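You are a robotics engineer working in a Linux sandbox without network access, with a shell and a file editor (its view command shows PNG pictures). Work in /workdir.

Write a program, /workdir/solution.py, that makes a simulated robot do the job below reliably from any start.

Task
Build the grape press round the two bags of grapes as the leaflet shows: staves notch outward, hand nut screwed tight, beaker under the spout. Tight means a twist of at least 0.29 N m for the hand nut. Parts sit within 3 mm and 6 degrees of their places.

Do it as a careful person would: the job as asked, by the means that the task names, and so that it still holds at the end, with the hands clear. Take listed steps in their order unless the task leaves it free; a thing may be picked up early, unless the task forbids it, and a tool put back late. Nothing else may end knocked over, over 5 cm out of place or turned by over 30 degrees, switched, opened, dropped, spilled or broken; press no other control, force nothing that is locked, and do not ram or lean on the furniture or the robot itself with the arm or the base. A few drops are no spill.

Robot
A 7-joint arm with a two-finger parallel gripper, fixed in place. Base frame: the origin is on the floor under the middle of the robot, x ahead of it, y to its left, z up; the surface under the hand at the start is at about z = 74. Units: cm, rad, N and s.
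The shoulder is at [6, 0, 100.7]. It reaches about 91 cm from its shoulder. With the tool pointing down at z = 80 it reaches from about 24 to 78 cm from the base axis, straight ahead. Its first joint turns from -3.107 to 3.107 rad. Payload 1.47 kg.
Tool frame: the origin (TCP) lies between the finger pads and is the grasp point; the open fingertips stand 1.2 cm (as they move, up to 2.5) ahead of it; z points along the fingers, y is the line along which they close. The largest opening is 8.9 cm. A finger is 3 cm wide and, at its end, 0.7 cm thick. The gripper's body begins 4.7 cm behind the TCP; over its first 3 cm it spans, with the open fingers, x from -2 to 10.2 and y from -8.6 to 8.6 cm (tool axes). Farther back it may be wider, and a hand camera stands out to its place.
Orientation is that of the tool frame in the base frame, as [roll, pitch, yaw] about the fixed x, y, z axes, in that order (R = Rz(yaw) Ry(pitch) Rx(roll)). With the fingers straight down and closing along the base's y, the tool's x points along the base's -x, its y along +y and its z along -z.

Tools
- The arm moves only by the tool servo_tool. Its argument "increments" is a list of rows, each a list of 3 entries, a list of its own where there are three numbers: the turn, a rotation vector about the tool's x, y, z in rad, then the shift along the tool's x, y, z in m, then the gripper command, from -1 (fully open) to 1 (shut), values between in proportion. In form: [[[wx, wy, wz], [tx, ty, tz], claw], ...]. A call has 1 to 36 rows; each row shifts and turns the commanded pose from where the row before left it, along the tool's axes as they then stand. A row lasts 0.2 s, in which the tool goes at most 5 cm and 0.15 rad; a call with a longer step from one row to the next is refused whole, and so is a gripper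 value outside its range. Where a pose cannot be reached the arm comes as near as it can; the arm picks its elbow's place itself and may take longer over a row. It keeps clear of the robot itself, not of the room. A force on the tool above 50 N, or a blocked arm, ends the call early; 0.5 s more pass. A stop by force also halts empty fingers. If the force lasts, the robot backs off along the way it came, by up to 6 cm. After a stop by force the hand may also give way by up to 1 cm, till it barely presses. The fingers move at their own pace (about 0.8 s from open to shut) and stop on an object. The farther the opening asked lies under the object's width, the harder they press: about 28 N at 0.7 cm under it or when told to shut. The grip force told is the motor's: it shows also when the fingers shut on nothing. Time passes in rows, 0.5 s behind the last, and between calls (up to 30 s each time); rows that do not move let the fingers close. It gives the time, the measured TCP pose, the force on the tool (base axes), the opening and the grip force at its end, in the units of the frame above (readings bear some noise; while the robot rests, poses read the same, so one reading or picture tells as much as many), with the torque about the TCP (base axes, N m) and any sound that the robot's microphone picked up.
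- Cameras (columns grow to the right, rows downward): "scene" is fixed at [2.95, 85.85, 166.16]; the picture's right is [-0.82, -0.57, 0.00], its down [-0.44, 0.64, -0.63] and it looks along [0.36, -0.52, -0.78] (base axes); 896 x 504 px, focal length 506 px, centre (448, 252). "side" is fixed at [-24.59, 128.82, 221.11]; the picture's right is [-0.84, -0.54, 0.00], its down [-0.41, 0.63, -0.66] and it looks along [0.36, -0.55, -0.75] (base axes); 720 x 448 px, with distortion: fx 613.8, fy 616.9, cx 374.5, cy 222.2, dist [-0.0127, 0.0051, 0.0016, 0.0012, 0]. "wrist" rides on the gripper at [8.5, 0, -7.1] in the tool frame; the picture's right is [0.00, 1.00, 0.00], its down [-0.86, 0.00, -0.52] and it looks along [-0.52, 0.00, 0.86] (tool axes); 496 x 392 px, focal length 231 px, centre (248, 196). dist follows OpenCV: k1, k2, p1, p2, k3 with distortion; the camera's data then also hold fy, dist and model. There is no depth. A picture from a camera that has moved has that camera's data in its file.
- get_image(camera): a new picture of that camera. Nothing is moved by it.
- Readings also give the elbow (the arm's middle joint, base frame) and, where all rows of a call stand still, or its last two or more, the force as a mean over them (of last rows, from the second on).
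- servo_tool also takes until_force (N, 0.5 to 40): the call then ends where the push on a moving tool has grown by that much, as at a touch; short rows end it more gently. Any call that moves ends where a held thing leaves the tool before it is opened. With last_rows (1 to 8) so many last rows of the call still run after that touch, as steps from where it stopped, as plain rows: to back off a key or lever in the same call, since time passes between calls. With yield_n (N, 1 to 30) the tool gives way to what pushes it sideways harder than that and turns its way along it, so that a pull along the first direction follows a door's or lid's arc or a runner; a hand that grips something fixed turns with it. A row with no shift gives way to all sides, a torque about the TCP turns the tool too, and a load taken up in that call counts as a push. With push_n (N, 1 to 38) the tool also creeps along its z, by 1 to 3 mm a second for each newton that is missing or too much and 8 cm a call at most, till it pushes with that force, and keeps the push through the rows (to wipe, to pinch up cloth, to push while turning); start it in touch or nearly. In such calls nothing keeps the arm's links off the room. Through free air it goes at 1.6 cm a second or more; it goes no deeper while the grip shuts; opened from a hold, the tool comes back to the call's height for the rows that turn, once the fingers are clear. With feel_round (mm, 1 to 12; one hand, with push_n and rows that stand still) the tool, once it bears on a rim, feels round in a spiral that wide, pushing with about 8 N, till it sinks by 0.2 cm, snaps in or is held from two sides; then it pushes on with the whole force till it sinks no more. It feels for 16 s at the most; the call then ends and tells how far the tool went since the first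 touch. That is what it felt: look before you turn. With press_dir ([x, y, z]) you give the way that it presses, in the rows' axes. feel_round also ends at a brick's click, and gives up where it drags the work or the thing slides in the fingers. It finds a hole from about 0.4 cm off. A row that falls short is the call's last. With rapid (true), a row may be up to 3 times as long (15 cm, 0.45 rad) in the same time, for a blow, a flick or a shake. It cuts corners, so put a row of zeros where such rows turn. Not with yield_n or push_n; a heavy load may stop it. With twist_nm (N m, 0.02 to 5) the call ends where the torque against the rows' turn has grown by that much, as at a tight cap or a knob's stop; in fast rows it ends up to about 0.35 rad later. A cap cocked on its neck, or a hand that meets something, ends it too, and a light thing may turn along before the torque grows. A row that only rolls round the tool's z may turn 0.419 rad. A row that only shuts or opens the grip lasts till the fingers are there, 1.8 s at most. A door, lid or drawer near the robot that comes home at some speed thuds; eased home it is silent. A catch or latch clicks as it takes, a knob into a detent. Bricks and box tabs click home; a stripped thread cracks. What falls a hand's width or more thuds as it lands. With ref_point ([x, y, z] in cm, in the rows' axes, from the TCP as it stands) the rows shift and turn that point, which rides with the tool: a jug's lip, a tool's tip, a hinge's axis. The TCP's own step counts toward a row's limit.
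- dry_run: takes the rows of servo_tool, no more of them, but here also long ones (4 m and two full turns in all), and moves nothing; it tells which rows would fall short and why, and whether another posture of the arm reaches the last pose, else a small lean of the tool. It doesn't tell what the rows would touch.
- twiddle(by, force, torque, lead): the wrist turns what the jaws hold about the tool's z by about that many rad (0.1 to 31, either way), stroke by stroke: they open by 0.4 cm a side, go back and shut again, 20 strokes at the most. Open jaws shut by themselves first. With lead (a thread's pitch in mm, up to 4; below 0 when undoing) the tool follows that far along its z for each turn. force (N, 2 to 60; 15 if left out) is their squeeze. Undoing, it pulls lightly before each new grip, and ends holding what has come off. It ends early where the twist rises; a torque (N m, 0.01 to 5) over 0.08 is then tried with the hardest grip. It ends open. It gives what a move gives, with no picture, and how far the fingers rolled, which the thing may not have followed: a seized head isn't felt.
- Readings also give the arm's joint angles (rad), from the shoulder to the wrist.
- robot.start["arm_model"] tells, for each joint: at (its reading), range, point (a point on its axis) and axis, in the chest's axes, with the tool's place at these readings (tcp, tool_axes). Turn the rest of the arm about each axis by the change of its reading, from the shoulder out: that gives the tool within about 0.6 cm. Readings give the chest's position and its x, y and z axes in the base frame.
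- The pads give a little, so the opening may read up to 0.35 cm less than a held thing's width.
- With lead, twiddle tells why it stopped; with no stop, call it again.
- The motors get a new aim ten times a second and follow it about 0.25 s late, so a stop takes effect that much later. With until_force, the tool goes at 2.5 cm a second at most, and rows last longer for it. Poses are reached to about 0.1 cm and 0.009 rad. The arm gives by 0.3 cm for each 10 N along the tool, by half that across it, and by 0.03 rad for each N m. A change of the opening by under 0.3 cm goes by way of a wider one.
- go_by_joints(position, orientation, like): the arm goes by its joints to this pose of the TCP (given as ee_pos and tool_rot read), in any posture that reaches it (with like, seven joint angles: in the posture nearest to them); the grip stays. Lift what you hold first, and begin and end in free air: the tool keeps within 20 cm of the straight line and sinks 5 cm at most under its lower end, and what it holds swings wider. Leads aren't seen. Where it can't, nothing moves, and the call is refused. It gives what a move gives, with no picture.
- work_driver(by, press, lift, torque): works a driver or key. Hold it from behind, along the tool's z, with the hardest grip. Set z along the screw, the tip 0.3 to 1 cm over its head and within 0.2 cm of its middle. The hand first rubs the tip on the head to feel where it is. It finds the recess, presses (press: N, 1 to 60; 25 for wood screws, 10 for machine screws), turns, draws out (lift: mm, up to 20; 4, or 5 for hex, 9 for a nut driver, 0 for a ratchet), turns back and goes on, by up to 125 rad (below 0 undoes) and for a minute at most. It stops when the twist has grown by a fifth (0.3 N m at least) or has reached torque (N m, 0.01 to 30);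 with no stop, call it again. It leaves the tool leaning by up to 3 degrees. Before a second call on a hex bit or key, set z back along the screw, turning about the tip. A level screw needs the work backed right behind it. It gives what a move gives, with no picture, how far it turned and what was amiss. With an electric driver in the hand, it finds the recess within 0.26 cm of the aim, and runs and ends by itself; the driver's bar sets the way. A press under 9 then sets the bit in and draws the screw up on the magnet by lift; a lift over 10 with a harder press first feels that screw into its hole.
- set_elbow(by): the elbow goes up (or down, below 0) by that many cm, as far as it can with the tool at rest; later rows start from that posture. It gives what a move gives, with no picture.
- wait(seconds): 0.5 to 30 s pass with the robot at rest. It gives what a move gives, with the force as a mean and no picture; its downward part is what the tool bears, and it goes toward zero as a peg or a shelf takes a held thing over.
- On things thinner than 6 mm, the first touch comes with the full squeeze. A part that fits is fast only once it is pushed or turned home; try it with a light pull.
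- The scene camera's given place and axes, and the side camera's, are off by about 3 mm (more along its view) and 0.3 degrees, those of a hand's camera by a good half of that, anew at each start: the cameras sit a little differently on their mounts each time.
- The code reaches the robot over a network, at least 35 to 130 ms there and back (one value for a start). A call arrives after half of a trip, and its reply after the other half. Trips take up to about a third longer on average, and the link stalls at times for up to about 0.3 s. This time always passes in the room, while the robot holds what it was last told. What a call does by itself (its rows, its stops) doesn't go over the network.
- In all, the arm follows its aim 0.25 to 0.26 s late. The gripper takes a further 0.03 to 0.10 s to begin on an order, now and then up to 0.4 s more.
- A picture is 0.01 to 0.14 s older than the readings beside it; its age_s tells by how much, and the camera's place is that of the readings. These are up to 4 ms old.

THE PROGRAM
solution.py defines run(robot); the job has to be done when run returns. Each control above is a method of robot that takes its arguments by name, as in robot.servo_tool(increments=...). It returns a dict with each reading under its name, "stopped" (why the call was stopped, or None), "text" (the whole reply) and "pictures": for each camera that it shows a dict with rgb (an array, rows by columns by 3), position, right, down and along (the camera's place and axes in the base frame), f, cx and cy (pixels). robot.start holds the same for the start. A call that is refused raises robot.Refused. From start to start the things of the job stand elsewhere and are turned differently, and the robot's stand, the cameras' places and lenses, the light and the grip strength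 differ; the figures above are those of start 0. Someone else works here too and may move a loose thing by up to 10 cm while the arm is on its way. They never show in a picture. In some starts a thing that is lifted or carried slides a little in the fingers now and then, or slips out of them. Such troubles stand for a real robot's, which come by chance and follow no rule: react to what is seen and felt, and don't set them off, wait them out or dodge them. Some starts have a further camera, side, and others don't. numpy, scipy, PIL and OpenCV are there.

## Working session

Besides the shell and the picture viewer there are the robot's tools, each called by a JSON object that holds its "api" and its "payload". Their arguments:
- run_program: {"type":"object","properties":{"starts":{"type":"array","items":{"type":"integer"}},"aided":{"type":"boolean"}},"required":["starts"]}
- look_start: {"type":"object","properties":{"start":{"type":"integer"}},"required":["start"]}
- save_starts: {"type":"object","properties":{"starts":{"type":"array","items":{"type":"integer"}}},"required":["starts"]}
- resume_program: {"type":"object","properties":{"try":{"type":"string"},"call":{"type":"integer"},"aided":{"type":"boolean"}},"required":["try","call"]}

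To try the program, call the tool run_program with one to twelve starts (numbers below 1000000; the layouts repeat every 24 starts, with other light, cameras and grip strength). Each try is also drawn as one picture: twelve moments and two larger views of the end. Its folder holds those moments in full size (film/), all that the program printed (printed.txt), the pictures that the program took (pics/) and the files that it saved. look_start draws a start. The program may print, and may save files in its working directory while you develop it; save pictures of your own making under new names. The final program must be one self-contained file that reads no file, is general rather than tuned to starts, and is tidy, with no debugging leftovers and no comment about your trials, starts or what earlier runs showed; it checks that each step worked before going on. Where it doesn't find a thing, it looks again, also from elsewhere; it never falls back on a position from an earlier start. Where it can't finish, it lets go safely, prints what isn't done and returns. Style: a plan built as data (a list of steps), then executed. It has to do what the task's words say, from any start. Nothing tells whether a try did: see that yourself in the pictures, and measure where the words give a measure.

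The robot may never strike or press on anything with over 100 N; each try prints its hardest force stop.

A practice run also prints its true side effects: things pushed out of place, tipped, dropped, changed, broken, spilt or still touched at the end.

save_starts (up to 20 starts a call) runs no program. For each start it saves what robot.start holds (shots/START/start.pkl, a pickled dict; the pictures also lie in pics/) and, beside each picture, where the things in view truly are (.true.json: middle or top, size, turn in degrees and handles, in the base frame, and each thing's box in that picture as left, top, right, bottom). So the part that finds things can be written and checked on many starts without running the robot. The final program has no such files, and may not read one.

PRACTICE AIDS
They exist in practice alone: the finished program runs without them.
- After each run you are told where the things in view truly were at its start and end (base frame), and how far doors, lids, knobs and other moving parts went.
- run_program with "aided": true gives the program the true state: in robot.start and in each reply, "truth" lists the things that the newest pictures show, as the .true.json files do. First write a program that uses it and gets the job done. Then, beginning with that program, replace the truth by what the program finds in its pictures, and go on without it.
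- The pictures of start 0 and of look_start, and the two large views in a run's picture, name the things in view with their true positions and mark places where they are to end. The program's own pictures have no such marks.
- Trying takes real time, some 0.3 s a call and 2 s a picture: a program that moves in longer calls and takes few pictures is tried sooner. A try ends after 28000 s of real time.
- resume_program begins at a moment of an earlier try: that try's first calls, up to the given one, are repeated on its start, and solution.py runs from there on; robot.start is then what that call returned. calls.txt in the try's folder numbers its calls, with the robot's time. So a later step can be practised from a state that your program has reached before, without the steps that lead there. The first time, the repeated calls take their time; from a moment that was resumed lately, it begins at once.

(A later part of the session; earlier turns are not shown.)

```bash
cd /workdir && ls runs | tail -8 && for s in 32 36 39; do echo "=== $s"; cut -c1-220 runs/013_start$s/printed.txt | tail -70; done
```

```text
009_start46
009_start47
010_start39
011_start39
012_start39
013_start32
013_start36
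013_start39
=== 32
  #36 go_by  t66 L[51.29 -14.17 8.53] u2,5 y58.4 F[ 0.6  0.4 -0.2] o5.04  
  #37 go_by  t68 L[13.85 -0.01 9.13] u2,1 y15.3 F[-1.7 -0.2 -0.6] o5.04  
  #38 PIC 15
    held: change [-0.003, 0.001, 0.004, -0.001, -0.002, 0.0] [0.8 0.8] [13.84 -0.01 9.13] u4,2 y15.3
  #39 servo15 u6 t72 L[13.91 0.03 1.88] u-5,-0 y14.8 F[-0.3 -0.7 -1.4] o5.04  
  #40 servo6 u6 t74 L[11.27 -0.01 1.87] u-5,-0 y14.8 F[-0.3  0.  -0.7] o5.04  
  #41 PIC 16
    held: change [-0.003, -0.002, -0.01, 0.001, -0.002, -0.0] [0.83 0.83] [11.26 -0.01 1.88] u-2,-1 y14.8
  #42 servo1 u10 t75 L[11.29 -0.01 1.72] u-2,-1 y14.8 F[ 0.5  0.  -0.9] o5.04  
  #43 servo10 u4 t76 L[11.28 0.03 1.22] u-2,-1 y14.8 F[-0.4 -0.4  0.1] o5.04 STOP stopped in row 6: touch 
  #44 servo3  t78 T[11.26 0.02 4.94] u4,3v y14.8 F[0.2 0.5 0.9] o5.46  
  #45 servo2 u6 t79 T[11.29 -0.03 5.71] u4,5v y14.8 F[0.8 0.  0. ] o5.46  
  #46 servo6 u6 t81 T[13.91 0.05 5.74] u4,5v y14.8 F[0.4 0.1 0.3] o5.49  
  #47 servo15 u6 t84 T[13.83 -0.03 12.92] u4,5v y14.8 F[ 0.  -0.2  0.1] o5.43  
  #48 go_by  t86 T[9.46 -0.16 17.60] u-80,234v y-46.9 F[-0.2  0.1 -0.1] o5.43  
  #49 PIC 17
  #50 go_by  t89 T[10.90 3.01 15.09] u83,-229v y19.9 F[-0.5 -0.1 -0.3] o5.43  
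  #51 PIC 18
    settle beaker: [11.58 -0.14 1.11] u-0,0 y6.8 trust 0.80 moved [0.36 0.14] each [0.83 0.76]
    grip w 5.2 [11.58 -0.14 4.80] u0,-0v y156.8 tip [0.  0.  1.4] cost 0.47
  #52 servo3  t91 T[10.89 3.00 15.09] u83,-229v y19.9 F[ 0.7  0.2 -0.3] o6.77  
  #53 go_by  t94 T[11.60 -0.10 14.46] u-0,-1v y156.9 F[-0.1  0.4  0.8] o6.77  
  #54 go_by  t95 T[11.59 -0.14 9.26] u2,-1v y156.9 F[-0.2 -0.6 -0.8] o6.77  
  #55 PIC 19
    settle beaker: [11.59 -0.14 1.11] u-0,0 y162.0 trust 0.77 moved [0.01 0.09] each [0.79 0.78 0.55]
  #56 servo9 u6 t98 T[11.54 -0.08 4.78] u-4,2v y162.0 F[-0.3  1.6  0.2] o6.77  
  #57 servo3  t100 T[11.59 -0.12 4.79] u-4,2v y162.0 F[ 1.  -0.4 -0.3] o5.09  
  #58 servo7 u12 t101 L[11.66 -0.16 2.20] u-7,4 y162.0 F[-0.6  0.4 -1.1] o5.09 STOP stopped in row 5: touch 
  !! Trouble stopped in row 5: the force on the tool changed by as much as was asked
beaker under the spout: stopped in row 5: the force on the tool changed by as much as was asked
  #59 servo9 u15 t102 L[11.64 -0.17 2.53] u-12,6 y161.8 F[ 1.   0.5 -0.9] o4.99 STOP stopped in row 4: touch 
  #60 PIC 20
    held: change [-0.001, 0.003, -0.108, 0.001, -0.438, 0.0] [0.42 0.68] [12.51 -0.46 2.86] u-414,138 y161.9
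  !! Trouble there is no free way
beaker under the spout: there is no free way
  #61 servo9 u15 t104 L[12.54 -0.47 2.95] u-414,133 y162.1 F[-0.1  0.4 -0.8] o4.99 STOP stopped in row 4: touch 
  #62 PIC 21
    held: change [0.001, 0.0, 0.018, 0.0, 0.002, 0.0] [0.76 0.76] [12.53 -0.47 2.93] u-412,132 y162.1
  !! Trouble there is no free way
beaker under the spout: there is no free way
  #63 servo9 u15 t106 L[12.49 -0.46 3.05] u-410,132 y162.1 F[-0.9  0.4 -3.3] o4.99 STOP stopped in row 4: touch 
  #64 PIC 22
    held: change [0.001, -0.003, 0.018, -0.001, 0.006, -0.0] [0.79 0.79] [12.48 -0.45 3.03] u-405,129 y162.1
  !! Trouble there is no free way
beaker under the spout: there is no free way
  #65 servo9 u15 t108 L[12.46 -0.37 3.10] u-408,131 y162.1 F[-0.7  0.6 -2.9] o4.99 STOP stopped in row 4: touch 
  #66 PIC 23
    held: change [0.001, -0.004, 0.018, -0.001, 0.004, -0.0] [0.81 0.81] [12.45 -0.37 3.08] u-405,129 y162.1
  !! Trouble there is no free way
beaker under the spout: there is no free way
  #67 servo9 u15 t109 L[12.45 -0.42 3.18] u-397,126 y161.9 F[-0.1 -0.4 -2.9] o4.99 STOP stopped in row 4: touch 
  #68 PIC 24
    held: change [0.001, 0.002, 0.034, 0.0, 0.004, 0.0] [0.77 0.77] [12.44 -0.42 3.14] u-394,125 y161.9
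  !! Trouble there is no free way
beaker under the spout: there is no free way
  !! Trouble it did not work out in several attempts
Traceback (most recent call last):
  File "solution.py", line 1617, in run
    try: _run(robot)
         ~~~~^^^^^^^
  File "solution.py", line 1559, in run
    worker.do(step)
    ~~~~~~~~~^^^^^^
  File "solution.py", line 1575, in g
    r=f(self,*a,**k)
  File "solution.py", line 1552, in do
    raise Trouble("it did not work out in several attempts")
<run_path>.Trouble: it did not work out in several attempts

cpu 27                                                                                                                                                                                                                      
=== 36
  #36 go_by  t71 L[39.28 -19.76 8.53] u3,10 y50.2 F[ 0.9 -0.6 -0.1] o5.06  
  #37 go_by  t74 L[13.88 0.01 9.13] u-2,0 y14.9 F[-0.2 -0.8 -0.3] o5.06  
  #38 PIC 15
    held: change [-0.004, -0.003, 0.006, -0.001, 0.0, -0.0] [0.78 0.78] [13.88 0.02 9.13] u-2,1 y14.9
  #39 servo15 u6 t78 L[13.99 0.10 1.84] u-4,1 y14.9 F[-0.2  0.9 -0.4] o5.06  
  #40 servo6 u6 t79 L[11.35 0.18 1.97] u-4,3 y14.9 F[-0.1 -0.7 -0.6] o5.06  
  #41 PIC 16
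    held: change [-0.002, -0.001, -0.01, -0.0, -0.002, 0.0] [0.81 0.81] [11.34 0.18 1.98] u-2,4 y14.9
  #42 servo1 u10 t80 L[11.35 0.11 1.81] u-2,1 y15.0 F[-0.4  0.2 -0.9] o5.06  
  #43 servo10 u4 t83 L[11.27 -0.06 1.20] u-2,2 y14.9 F[-0.2 -1.2  0.2] o5.06 STOP stopped in row 8: touch 
  #44 servo3  t84 T[11.13 -0.11 4.86] u8,4v y14.9 F[-1.   0.1 -0.5] o5.49  
  #45 servo2 u6 t86 T[11.14 -0.08 5.65] u8,4v y14.9 F[0.8 0.5 0.1] o5.49  
  #46 servo6 u6 t87 T[13.82 0.03 5.58] u6,3v y14.9 F[ 0.8  0.4 -0.1] o5.49  
  #47 servo15 u6 t91 T[13.79 -0.02 12.86] u8,6v y14.9 F[-0.3 -0.7 -0.5] o5.49  
  #48 go_by  t93 T[9.49 -0.05 17.91] u-66,238v y-51.4 F[ 0.5 -1.1 -0.9] o5.49  
  #49 PIC 17
  #50 go_by  t96 T[11.07 2.99 15.22] u66,-238v y15.6 F[ 0.1  0.3 -0.4] o5.49  
  #51 PIC 18
    settle beaker: [11.60 -0.15 1.10] u-0,0 y6.8 trust 0.76 moved [0.36 0.14] each [0.74 0.77]
    grip w 5.2 [11.60 -0.15 4.79] u0,-0v y156.8 tip [0.  0.  1.4] cost 0.47
  #52 servo3  t98 T[11.07 2.99 15.21] u65,-238v y15.7 F[ 0.  -0.2  0.9] o6.81  
  #53 go_by  t102 T[11.62 -0.15 14.47] u-5,2v y157.0 F[0.3 0.  0. ] o6.81  
  #54 go_by  t103 T[11.62 -0.13 9.28] u-5,-2v y157.0 F[ 0.3  0.5 -0.2] o6.81  
  #55 PIC 19
    settle beaker: [11.62 -0.17 1.10] u-0,0 y156.2 trust 0.75 moved [0.02 0.01] each [0.68 0.78 0.72]
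  #56 servo9 u6 t105 T[11.52 -0.18 4.85] u-4,-2v y156.3 F[-0.7 -0.2 -0.3] o6.81  
  #57 servo3  t107 T[11.52 -0.16 4.88] u-4,-2v y156.3 F[-0.3 -0.7  0.6] o5.03  
  #58 servo7 u12 t109 L[11.72 -0.23 2.14] u-1,1 y156.2 F[ 0.   0.1 -0.2] o5.03 STOP stopped in row 5: touch 
  !! Trouble stopped in row 5: the force on the tool changed by as much as was asked
beaker under the spout: stopped in row 5: the force on the tool changed by as much as was asked
  #59 servo9 u15 t110 L[11.69 -0.06 2.29] u-7,1 y156.3 F[-0.5 -0.1 -2.1] o5.02 STOP stopped in row 3: touch 
  #60 PIC 20
    held: change [-0.001, -0.002, -0.034, -0.001, -0.085, 0.0] [0.68 0.83] [11.87 -0.14 2.34] u-85,35 y156.3
  !! Trouble there is no free way
beaker under the spout: there is no free way
  #61 servo9 u15 t112 L[11.98 -0.39 2.51] u-92,34 y156.2 F[ 1.   0.6 -3.1] o5.02 STOP stopped in row 4: touch 
  #62 PIC 21
    held: change [0.002, 0.003, 0.031, 0.002, -0.029, 0.0] [0.79 0.79] [12.03 -0.41 2.48] u-118,47 y156.2
  !! Trouble there is no free way
beaker under the spout: there is no free way
  #63 servo8 u15 t113 L[12.07 -0.58 2.61] u-121,51 y156.0 F[-0.5 -0.1 -0.7] o5.02 STOP stopped in row 4: touch 
  #64 PIC 22
    held: change [0.002, -0.005, 0.057, -0.001, -0.111, -0.0] [0.7  0.84] [12.30 -0.68 2.61] u-221,94 y156.0
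  !! Trouble there is no free way
beaker under the spout: there is no free way
  #65 servo8 u15 t115 L[12.28 -0.74 2.78] u-223,100 y155.9 F[ 0.4  0.1 -1.4] o5.02 STOP stopped in row 3: touch 
  #66 PIC 23
    held: change [0.002, -0.003, 0.018, 0.001, -0.023, 0.0] [0.83 0.83] [12.33 -0.77 2.78] u-242,109 y155.9
  !! Trouble there is no free way
beaker under the spout: there is no free way
  #67 servo8 u15 t117 L[12.27 -0.83 2.88] u-242,105 y155.8 F[ 0.3 -0.1 -1.9] o5.02 STOP stopped in row 3: touch 
  #68 PIC 24
    held: change [0.001, -0.003, 0.026, -0.0, -0.005, -0.0] [0.8 0.8] [12.28 -0.84 2.86] u-247,107 y155.8
  !! Trouble there is no free way
beaker under the spout: there is no free way
  !! Trouble it did not work out in several attempts
Traceback (most recent call last):
  File "solution.py", line 1617, in run
    try: _run(robot)
         ~~~~^^^^^^^
  File "solution.py", line 1559, in run
    worker.do(step)
    ~~~~~~~~~^^^^^^
  File "solution.py", line 1575, in g
    r=f(self,*a,**k)
  File "solution.py", line 1552, in do
    raise Trouble("it did not work out in several attempts")
<run_path>.Trouble: it did not work out in several attempts

cpu 26                                                                                                                                                                                                                      
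=== 39
    grip w 5.2 [11.53 -0.21 4.78] u0,0v y155.5 tip [0.  0.  1.4] cost 0.47
  #52 servo3  t92 T[12.03 -2.95 15.17] u-14,246v y2.4 F[ 0.7 -0.4 -0.2] o6.84  
  #53 go_by  t96 T[11.50 -0.20 14.42] u-2,-5v y155.4 F[0.  0.5 0.6] o6.84  
  #54 go_by  t97 T[11.54 -0.26 9.23] u-2,-5v y155.3 F[-0.6 -1.1 -0.8] o6.84  
  #55 PIC 19
    settle beaker: [11.55 -0.22 1.10] u-0,-0 y155.5 trust 0.75 moved [0.02 0.  ] each [0.77 0.74 0.66]
  #56 servo9 u6 t100 T[11.48 -0.18 4.84] u-1,-3v y155.3 F[0.5 0.3 0.1] o6.84  
  #57 servo3  t101 T[11.48 -0.17 4.87] u-1,-3v y155.7 F[ 0.3 -0.5  0.3] o5.06  
  #58 servo6 u12 t103 L[11.64 -0.25 2.24] u-1,2 y155.7 F[ 0.2  0.4 -1.5] o4.98 STOP stopped in row 5: touch 
  !! Trouble stopped in row 5: the force on the tool changed by as much as was asked
beaker under the spout: stopped in row 5: the force on the tool changed by as much as was asked
  #59 servo9 u15 t104 L[11.67 -0.26 2.83] u-8,2 y155.7 F[ 0.   0.1 -0.4] o4.98 STOP stopped in row 5: touch 
  #60 PIC 20
    held: change [-0.003, -0.002, -0.204, -0.001, -0.587, -0.0] [0.41 0.85] [12.80 -0.77 3.47] u-511,229 y155.6
  !! Trouble there is no free way
beaker under the spout: there is no free way
  #61 servo9 u15 t106 L[12.83 -0.96 4.27] u-516,230 y155.4 F[-0.4 -0.6 -0.6] o4.98 STOP stopped in row 5: touch 
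  #62 PIC 21
    held: change [0.001, -0.0, 0.046, -0.0, -0.007, -0.0] [0.61 0.61] [12.84 -0.96 4.23] u-521,232 y155.4
  !! Trouble there is no free way
beaker under the spout: there is no free way
  #63 servo8 u15 t108 L[12.66 -1.16 5.51] u-527,231 y156.0 F[-1.9  1.2 -5.6] o5.04 STOP stopped in row 6: touch 
  #64 PIC 22
    held: change [0.003, -0.0, 0.204, -0.0, -0.117, -0.0] [0.44 0.67] [12.83 -1.24 5.48] u-610,268 y156.0
  !! Trouble there is no free way
beaker under the spout: there is no free way
  #65 servo9 u15 t110 L[12.90 -1.33 5.77] u-617,273 y156.0 F[ -0.7  -0.5 -10.5] o5.04 STOP stopped in row 5: touch 
  #66 PIC 23
    held: change [-0.007, -0.0, -0.194, -0.0, -0.198, -0.0] [0.43 0.64] [13.17 -1.45 6.31] u-737,327 y155.9
  !! Trouble there is no free way
beaker under the spout: there is no free way
  #67 servo8 u15 t114 L[13.05 -1.55 10.48] u-733,326 y156.1 F[ 0.1 -0.6 -0.3] o5.04  
  #68 PIC 24
    held: change [0.015, -0.002, 1.118, 0.0, 0.539, 0.0] [0.23 0.52] [12.28 -1.21 8.56] u-349,156 y156.0
  #69 go_by  t116 L[12.27 -1.16 13.44] u-351,157 y156.0 F[-0.3  0.2 -1.7] o5.04  
  #70 go_by  t118 L[12.00 -14.01 12.49] u-3,-0 y120.0 F[ 0.4 -0.7 -1.4] o5.04  
  #71 go_by  t119 L[12.03 -14.06 3.99] u-3,3 y119.8 F[ 0.3  1.  -1.2] o5.04  
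  #72 PIC 25
    held: change [0.0, 0.0, 0.004, 0.001, -0.0, 0.0] [0.53 0.53] [12.03 -14.06 3.99] u-2,4 y119.8
  #73 servo6 u6 t121 L[11.98 -14.01 0.98] u-0,5 y119.9 F[ 0.   0.7 -0.7] o5.04  
  #74 PIC 26
    held: change [0.005, 0.001, -0.005, 0.001, -0.001, 0.001] [0.46 0.46] [11.98 -14.01 0.98] u0,6 y119.9
  #75 servo1 u10 t122 L[11.97 -13.99 0.84] u0,6 y119.9 F[ 0.5  0.2 -0.3] o5.04  
  #76 servo12 u4 t124 L[11.97 -13.97 0.06] u-1,5 y119.8 F[-0.4 -0.3  0.7] o5.04 STOP stopped in row 8: touch 
  #77 servo3  t125 T[12.41 -14.73 4.68] u-183,315v y119.8 F[ 0.4 -0.2 -0.8] o5.56  
  #78 servo2 u6 t126 T[12.36 -14.66 5.59] u-183,315v y119.8 F[-0.5 -0.1 -0.6] o5.56  
  #79 servo6 u6 t128 T[12.42 -14.64 8.72] u-183,315v y119.8 F[0.2 0.6 0.5] o5.56  
  #80 go_by  t129 T[12.36 -14.66 11.00] u-183,315v y119.8 F[-0.5  0.  -0.4] o5.56  
  #81 go_by  t131 T[11.32 -13.98 14.33] u2,1v y-177.9 F[-1.3  0.2 -0.2] o5.56  
  #82 PIC 27
  #83 go_by  t135 T[12.62 -13.99 14.36] u-3,3v y2.2 F[-1.  -0.2  0.4] o5.56  
  #84 PIC 28
    settle beaker: [12.17 -14.18 0.16] u-105,78 y119.5 trust 0.11 moved [0.3  0.13] each [0.12 0.09]
  !! Trouble the beaker is not where it was
beaker under the spout: the beaker is not where it was
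  !! Trouble it did not work out in several attempts
Traceback (most recent call last):
  File "solution.py", line 1617, in run
    try: _run(robot)
         ~~~~^^^^^^^
  File "solution.py", line 1559, in run
    worker.do(step)
    ~~~~~~~~~^^^^^^
  File "solution.py", line 1575, in g
    r=f(self,*a,**k)
  File "solution.py", line 1552, in do
    raise Trouble("it did not work out in several attempts")
<run_path>.Trouble: it did not work out in several attempts

cpu 28                                                                                                                                                                                                                      
```

```bash
cd /workdir/dev && wc -l src/* debug.py lib.py && cat src/g_job.py
```

```text
  211 src/a_geom.py
  114 src/b_models.py
  109 src/bb_kinds.py
  199 src/c_vision.py
  117 src/d_search.py
  160 src/dd_scene.py
  119 src/e_arm.py
  198 src/f_plan.py
  332 src/g_job.py
   62 debug.py
   57 lib.py
 1678 total


# ---------------------------------------------------------------- the job

@dataclass
class Step:
    """Bring a part of a kind to a place on the press, along a way of offsets that ends there."""
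    title: str
    kind: Kind
    place: np.ndarray
    way: tuple
    part: Part = None


def spun(angle, way):
    return tuple(moved(turn(z=angle), way))


FLOOR = 7.2
PLAN = [
    Step("beaker under the spout", BEAKER, shift(11.3, 0, BOARD), ((2.6, 0, 8), (2.6, 0, 0.75), (0, 0, 0.75))),
    *(Step(f"bag {k + 1}", BAG, turn(z=k * pi) @ shift(0, 2.64, FLOOR), spun(k * pi, ((0, 1.5, 6), (0, 0, 4), (0, 0, 2.5))))
      for k in range(2)),
    *(Step(f"stave {k + 1}", STAVE, turn(z=k * pi / 4) @ shift(0, -5.45, FLOOR), ((0, 0, 7), (0, 0, 2.5)))
      for k in range(8)),
    Step("hoop", HOOP, shift(z=FLOOR + 7.2), ((0, 0, 8), (0, 0, 2.6))),
    *(Step(f"half plate {k + 1}", PLATE, turn(z=k * pi) @ shift(0, 2.6, FLOOR + 5.8),
           spun(k * pi, ((0, 1.5, 6), (0, 0.04, 4.5), (0, 0.04, 3.9)))) for k in range(2)),
    *(Step(f"block {k + 1}", BLOCK, turn(z=k * pi) @ shift(1.82, 0, FLOOR + 8.4) @ ENDWISE,
           spun(k * pi, ((1, 0, 4.5), (0, 0, 3), (0, 0, 1.3)))) for k in range(2)),
    Step("disc", DISC, shift(z=FLOOR + 10.6), ((0, 0, 5.5), (0, 0, 3.7))),
    Step("washer", WASHER, shift(z=FLOOR + 11.8), ((0, 0, 4.3), (0, 0, 2.5))),
    Step("hand nut", NUT, shift(z=FLOOR + 12.4), ((0, 0, 3.7), (0, 0, 1.9))),
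]

SLIDES = np.array([shift(z=z) @ turn(y=angle) for z in np.arange(-1, 2.7, 0.1) for angle in np.arange(-0.8, 0.81, 0.03)])
ASIDE = [(0, 0), (0.07, 0), (-0.07, 0), (0, 0.07), (0, -0.07), (0.15, 0), (-0.15, 0), (0.08, 0.1), (-0.08, -0.1),
         (-0.08, 0.1), (0.08, -0.1), (0.25, 0), (-0.25, 0), (0.36, 0), (-0.36, 0)]
FIXTURES = {RACK: (-28, -11), TRAY: (32, -3), LEAFLET: (0, 22)}
SURVEY = [(-32, -3, -0.8), (-32, -3, 0.8), (10, 0, 1.6), (38, 0, 2.3), (38, 0, -2.3), (10, 0, -1.6)]


class Worker:
    """Looks, grips and places."""

    def __init__(self, robot):
        self.robot, self.arm = robot, Arm(robot)
        self.mount = inv(self.arm.pose) @ camera_pose(robot.start["pictures"]["wrist"])
        self.scene, self.load, self.width, self.lost, self.swing = None, [], 0, [], 0

    # ---- looking

    def snap(self):
        picture = self.robot.get_image(camera="wrist")["pictures"]["wrist"]
        return View(picture, self.arm.pose @ self.mount, self.arm.hand())

    def look(self, target, distance, side, slant=0.4):
        """Takes a picture of a point from a free place that has it in sight."""
        for pose in viewpoints(self.arm, self.mount, target, distance, side, slant):
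            hand = self.arm.hand(pose)
            if self.scene is None:
                poses = [pose] if hand.lowest > TABLE + 24 else None
            elif hand.lowest > CRUISE and self.scene.clearance(hand, self.scene.bodies(), 3) > 2.5:
                poses = route(self.arm, self.scene, pose, self.load)
            else:
                poses = None
            if poses:
                self.follow(poses)
                return self.snap()
        raise Trouble("there is no place to look from")

    def find_press(self):
        """Finds the press, and with it how the hand camera sits."""
        self.arm.glide(shift(z=max(0, TABLE + 34 - self.arm.pose[2, 3])) @ self.arm.pose)
        picture = self.robot.start["pictures"]["scene"]
        place = red_patch(View(picture, camera_pose(picture)))[0]
        side = bearing(place - self.arm.shoulder)
        view = self.look(place, 32, side + 1.6)
        place = red_patch(view)[0]
        poses = scatter(lattice(place, 3, 0.75), [np.eye(4)], np.arange(48) * pi / 24)
        poses = [fit(PRESS, pose, [view], leeway=STANDING)
                 for pose in search(PRESS, poses, [view], 8, stray=(0.3, 0.3, 0, 0, 0, 0.05))]
        pose = max((pose @ turn(z=k * pi / 4) for pose in poses for k in range(8)),
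                   key=lambda pose: support(PRESS, pose, [view]))
        views = [view] + [self.look(moved(pose, [0, 0, 9]), 27, side + a) for a in (2.6, 0.6, -0.8, -2.4)]
        pose = calibrate(PRESS, pose, views)
        self.mount = inv(view.hand.pose) @ view.pose
        self.scene = Scene(pose)
        self.scene.find_fixture(LEAFLET, FIXTURES[LEAFLET], views)
        return views

    def survey(self, swing=0.0):
        """Pictures of the whole bench."""
        press = self.scene.press
        return [self.look(moved(press, [x, y, 1]), 37, bearing(press[:, 0]) + side + swing) for x, y, side in SURVEY]

    def take_stock(self):
        """Finds the press, what stands around it, and all parts."""
        views = self.find_press() + self.survey()
        for shape, side in FIXTURES.items():
            self.scene.find_fixture(shape, side, views)
        self.lost = [(step.kind, None) for step in PLAN]
        self.spot_lost(self.scene.spots(), views)

    def spot_lost(self, spots, views):
        wanted = [kind for kind, _ in self.lost]
        found = self.scene.find_staves(views, wanted.count(STAVE))
        for _ in found:
            wanted.remove(STAVE)
        for part in found + self.scene.find_parts(wanted, spots, views):
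            del self.lost[[kind for kind, _ in self.lost].index(part.kind)]

    def find_lost(self):
        """Seeks the missing parts where they were last seen, then all over the bench."""
        self.swing += 1.0
        for place in [place for _, place in self.lost if place is not None]:
            side = bearing(place - self.arm.shoulder) + self.swing
            place = np.r_[place[:2], TABLE + 3]
            spots = self.scene.spots()
            self.spot_lost(spots[norm(spots - place, axis=1) < 20],
                           [self.look(place, 29, side + k * 2.1) for k in range(3)])
        if self.lost:
            self.spot_lost(self.scene.spots(), self.survey(self.swing))

    def lose(self, part):
        self.scene.parts.remove(part)
        self.lost.append((part.kind, part.middle))

    def inspect(self, part):
        """Looks at a part from two sides and notes where it is now."""
        scene = self.scene
        sides = bearing(part.middle - self.arm.shoulder) + np.arange(12) * pi / 6
        merit = np.array([len(scene.in_sight(part, part.middle + [10 * np.cos(side), 10 * np.sin(side), 18]))
                          for side in sides]) - 2 * np.cos(2 * (sides - sides[0]))
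        pairs = merit + merit[:, None] - 30 * np.maximum(np.cos(sides - sides[:, None]), -0.3)
        views = [self.look(part.middle, 21, sides[k], 0.5) for k in divmod(pairs.argmax(), 12)]
        pose, trust = scene.settle(part.kind, part.pose, views, scene.bodies(part), (6, 4, 3, 2, 1.5))
        if trust < 0.3:
            self.lose(part)
            raise Trouble(f"the {part.kind.name} is not where it was")
        part.pose = pose
        return views

    # ---- moving

    def expect(self, stopped):
        """Raises trouble if a move was stopped."""
        self.check_hold()
        if stopped:
            raise Trouble(stopped.split(";")[0])

    def check_hold(self):
        if self.load and self.arm.opening < max(self.width - 1, 0.3 * self.width):
            self.lose(self.let_go())
            raise Trouble("the part slipped out of the fingers")

    def follow(self, poses):
        for pose in poses:
            self.expect(self.arm.jump(pose))

    def travel(self, pose):
        poses = route(self.arm, self.scene, pose, self.load)
        if not poses:
            raise Trouble("there is no free way")
        self.follow(poses)

    def creep(self, pose, force=6):
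        self.expect(self.arm.glide(pose, 0.5, until_force=force))

    # ---- handling

    def pick(self, part, start, grip, views):
        """Takes a last look at a part, grips it and lifts it."""
        arm, scene = self.arm, self.scene
        tool, pose, opening = start.hold(grip)
        in_part, self.width = inv(pose) @ tool, start.widths[grip]
        arm.grip(opening)
        self.travel(tool @ shift(z=-4.5))
        view = self.snap()
        pose, _ = scene.settle(part.kind, pose, views + [view], scene.bodies(part), (2, 1.5))
        if scene.trust(part.kind, pose, [view], scene.bodies(part)) < 0.2:
            raise Trouble(f"the {part.kind.name} is not where it was")
        self.creep(pose @ in_part)
        arm.grip(0)
        if not self.width - 0.5 < arm.opening < self.width + 0.3 or arm.opening < 0.1:
            arm.grip(opening)
            raise Trouble(f"the fingers missed the {part.kind.name}")
        scene.parts.remove(part)
        part.pose = inv(arm.pose) @ pose
        off = unscrew(shift(z=-1.5) @ part.pose @ in_part @ shift(z=1.5))
        part.pose = shift(z=1.5) @ screw(off * [1, 0, 1, 0, 1, 0]) @ shift(z=-1.5) @ inv(in_part)
        self.load = [part]
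        self.creep(shift(z=3) @ arm.aim, 12)
        self.see_held(part)

    def see_held(self, part):
        """Notes how a part sits in the fingers. It may have slid down or turned between the pads."""
        view, others = self.snap(), self.scene.bodies()
        pads = self.arm.pose @ shift(z=1.5) @ turn(y=np.arctan2(-self.arm.pose[2, 0], -self.arm.pose[2, 2]))
        known = self.arm.pose @ part.pose
        poses = pads @ SLIDES @ inv(pads) @ known
        poses = [known, *leaders(part.shape, poses, likeness(part.shape, poses, [view], 3), 8, 0.5)]
        poses = [fit(part.shape, pose, [view], (5, 3, 2, 1.5), others, (0.02, 0.02, 0.1, 0.01, 0.03, 0.01), pads)
                 for pose in poses]
        scores = [support(part.shape, pose, [view], others) for pose in poses]
        best = np.argmax(scores) if max(scores) > 1.15 * scores[0] else 0
        part.pose = inv(self.arm.pose) @ poses[best]
        return np.round([scores[0], scores[best]], 2)

    def carry(self, part, goal, way):
        """Brings a held part to the start of its way. Gives the twin of the goal that its grip allows."""
        for _ in range(4):
            holds = Holds(self.arm, self.scene, part, goal, way, False, self.width)
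            if shared_grip(holds, holds) is None:
                break
            tool, pose, _ = holds.hold(0)
            self.travel(shift(*way[0]) @ tool)
            self.see_held(part)
            if np.dot(apart(tool @ part.pose, pose), [1, 5]) < 0.3:
                return pose
        raise Trouble(f"the {part.kind.name} sits askew in the fingers")

    def seat(self, part, goal, above):
        """Lowers a held part till it touches. While that is too high, it tries again a little aside."""
        arm = self.arm
        across = unit(arm.pose[:3, 1] * [1, 1, 0])
        for x, y in ASIDE:
            self.see_held(part)
            tool = shift(*(above * [1, 1, 0] + x * np.cross(across, [0, 0, 1]) + y * across)) @ goal @ inv(part.pose)
            self.creep(shift(z=above[2] - 0.1) @ tool, 10)
            arm.glide(shift(z=-0.8) @ tool, 0.15, until_force=4)
            self.check_hold()
            if moved(arm.pose @ part.pose, part.shape.middle)[2] < moved(goal, part.shape.middle)[2] + 0.3:
                return
            if part.kind is NUT:
                return
            self.creep(shift(z=above[2] - 0.1) @ tool, 15)
        raise Trouble(f"the {part.kind.name} does not go in")

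    def put(self, part, goal, way):
        """Sets a held part down along a way, lets go and comes back the same way."""
        arm, way = self.arm, np.array(way, float)
        goal = self.carry(part, goal, way)
        for offset in way[1:]:
            self.creep(shift(*offset) @ goal @ inv(part.pose))
        self.seat(part, goal, way[-1])
        if part.kind is NUT and goal[2, 3] > 90:
            self.snap()
            for _ in range(3):
                arm.call("twiddle", by=20, lead=3, torque=0.4)
                print(arm.reply["text"])
                self.snap()
            raise SystemError
        self.let_go()
        tool = arm.aim
        for offset in way[::-1]:
            self.creep(shift(*offset) @ tool)

    def let_go(self):
        part = self.load.pop()
        part.pose = self.arm.pose @ part.pose
        self.scene.parts.append(part)
        self.arm.grip(self.width + 0.3)
        return part

    def put_aside(self, part):
        """Puts a held part down on the first free place that its grip allows."""
        for pose, way in parking(self.arm, self.scene, part, self.arm.pose[:3, 3]):
            holds = Holds(self.arm, self.scene, part, pose, way, False, self.width)
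            if shared_grip(holds, holds) is not None:
                return self.put(part, pose, way)
        raise Trouble(f"there is no place to put the {part.kind.name} down")

    def bring(self, part, step, views):
        """Brings a part to its place or, if no grip serves both ends, to where it can be gripped anew."""
        arm, scene = self.arm, self.scene
        start = Holds(arm, scene, part, part.pose)
        end = Holds(arm, scene, part, scene.press @ step.place, np.array(step.way) @ scene.press[:3, :3].T, False)
        grip = shared_grip(start, end)
        if grip is None:
            end, grip = stopover(arm, scene, part, start, end)
        self.pick(part, start, grip, views)
        self.put(part, end.body.pose, end.way)

    def recover(self):
        """Gets the hand clear and empty."""
        self.arm.glide(shift(z=4) @ self.arm.aim, 0.5, until_force=15)
        if self.load:
            self.check_hold()
            self.see_held(self.load[0])
            self.put_aside(self.load[0])

    def in_place(self, step):
        goal = self.scene.press @ step.place
        pose = step.kind.nearest_twin(step.part.pose, goal)
        return norm(step.part.middle - moved(goal, step.kind.shape.middle)) < 0.27 and apart(pose, goal)[1] < 0.09

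    def choose(self, step):
        """The part for a step: the nearest of its kind that no other step has."""
        taken = [other.part for other in PLAN if other is not step]
        loose = [part for part in self.scene.parts if part.kind is step.kind and part not in taken]
        if not loose:
            raise Trouble(f"no {step.kind.name} is to be seen")
        return min(loose, key=lambda part: norm(part.middle - moved(self.scene.press @ step.place, part.shape.middle)))

    def do(self, step):
        """Works at a step till its part is seen in place."""
        troubled = False
        for _ in range(7):
            try:
                if troubled:
                    self.recover()
                troubled = False
                if self.lost:
                    self.find_lost()
                if step.part not in self.scene.parts:
                    step.part = self.choose(step)
                views = self.inspect(step.part)
                if self.in_place(step):
                    return
                self.bring(step.part, step, views)
            except Trouble as trouble:
                print(f"{step.title}: {trouble}")
                troubled = True
        raise Trouble("it did not work out in several attempts")


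def run(robot):
    worker = Worker(robot)
    worker.take_stock()
    for step in PLAN:
        worker.do(step)
```

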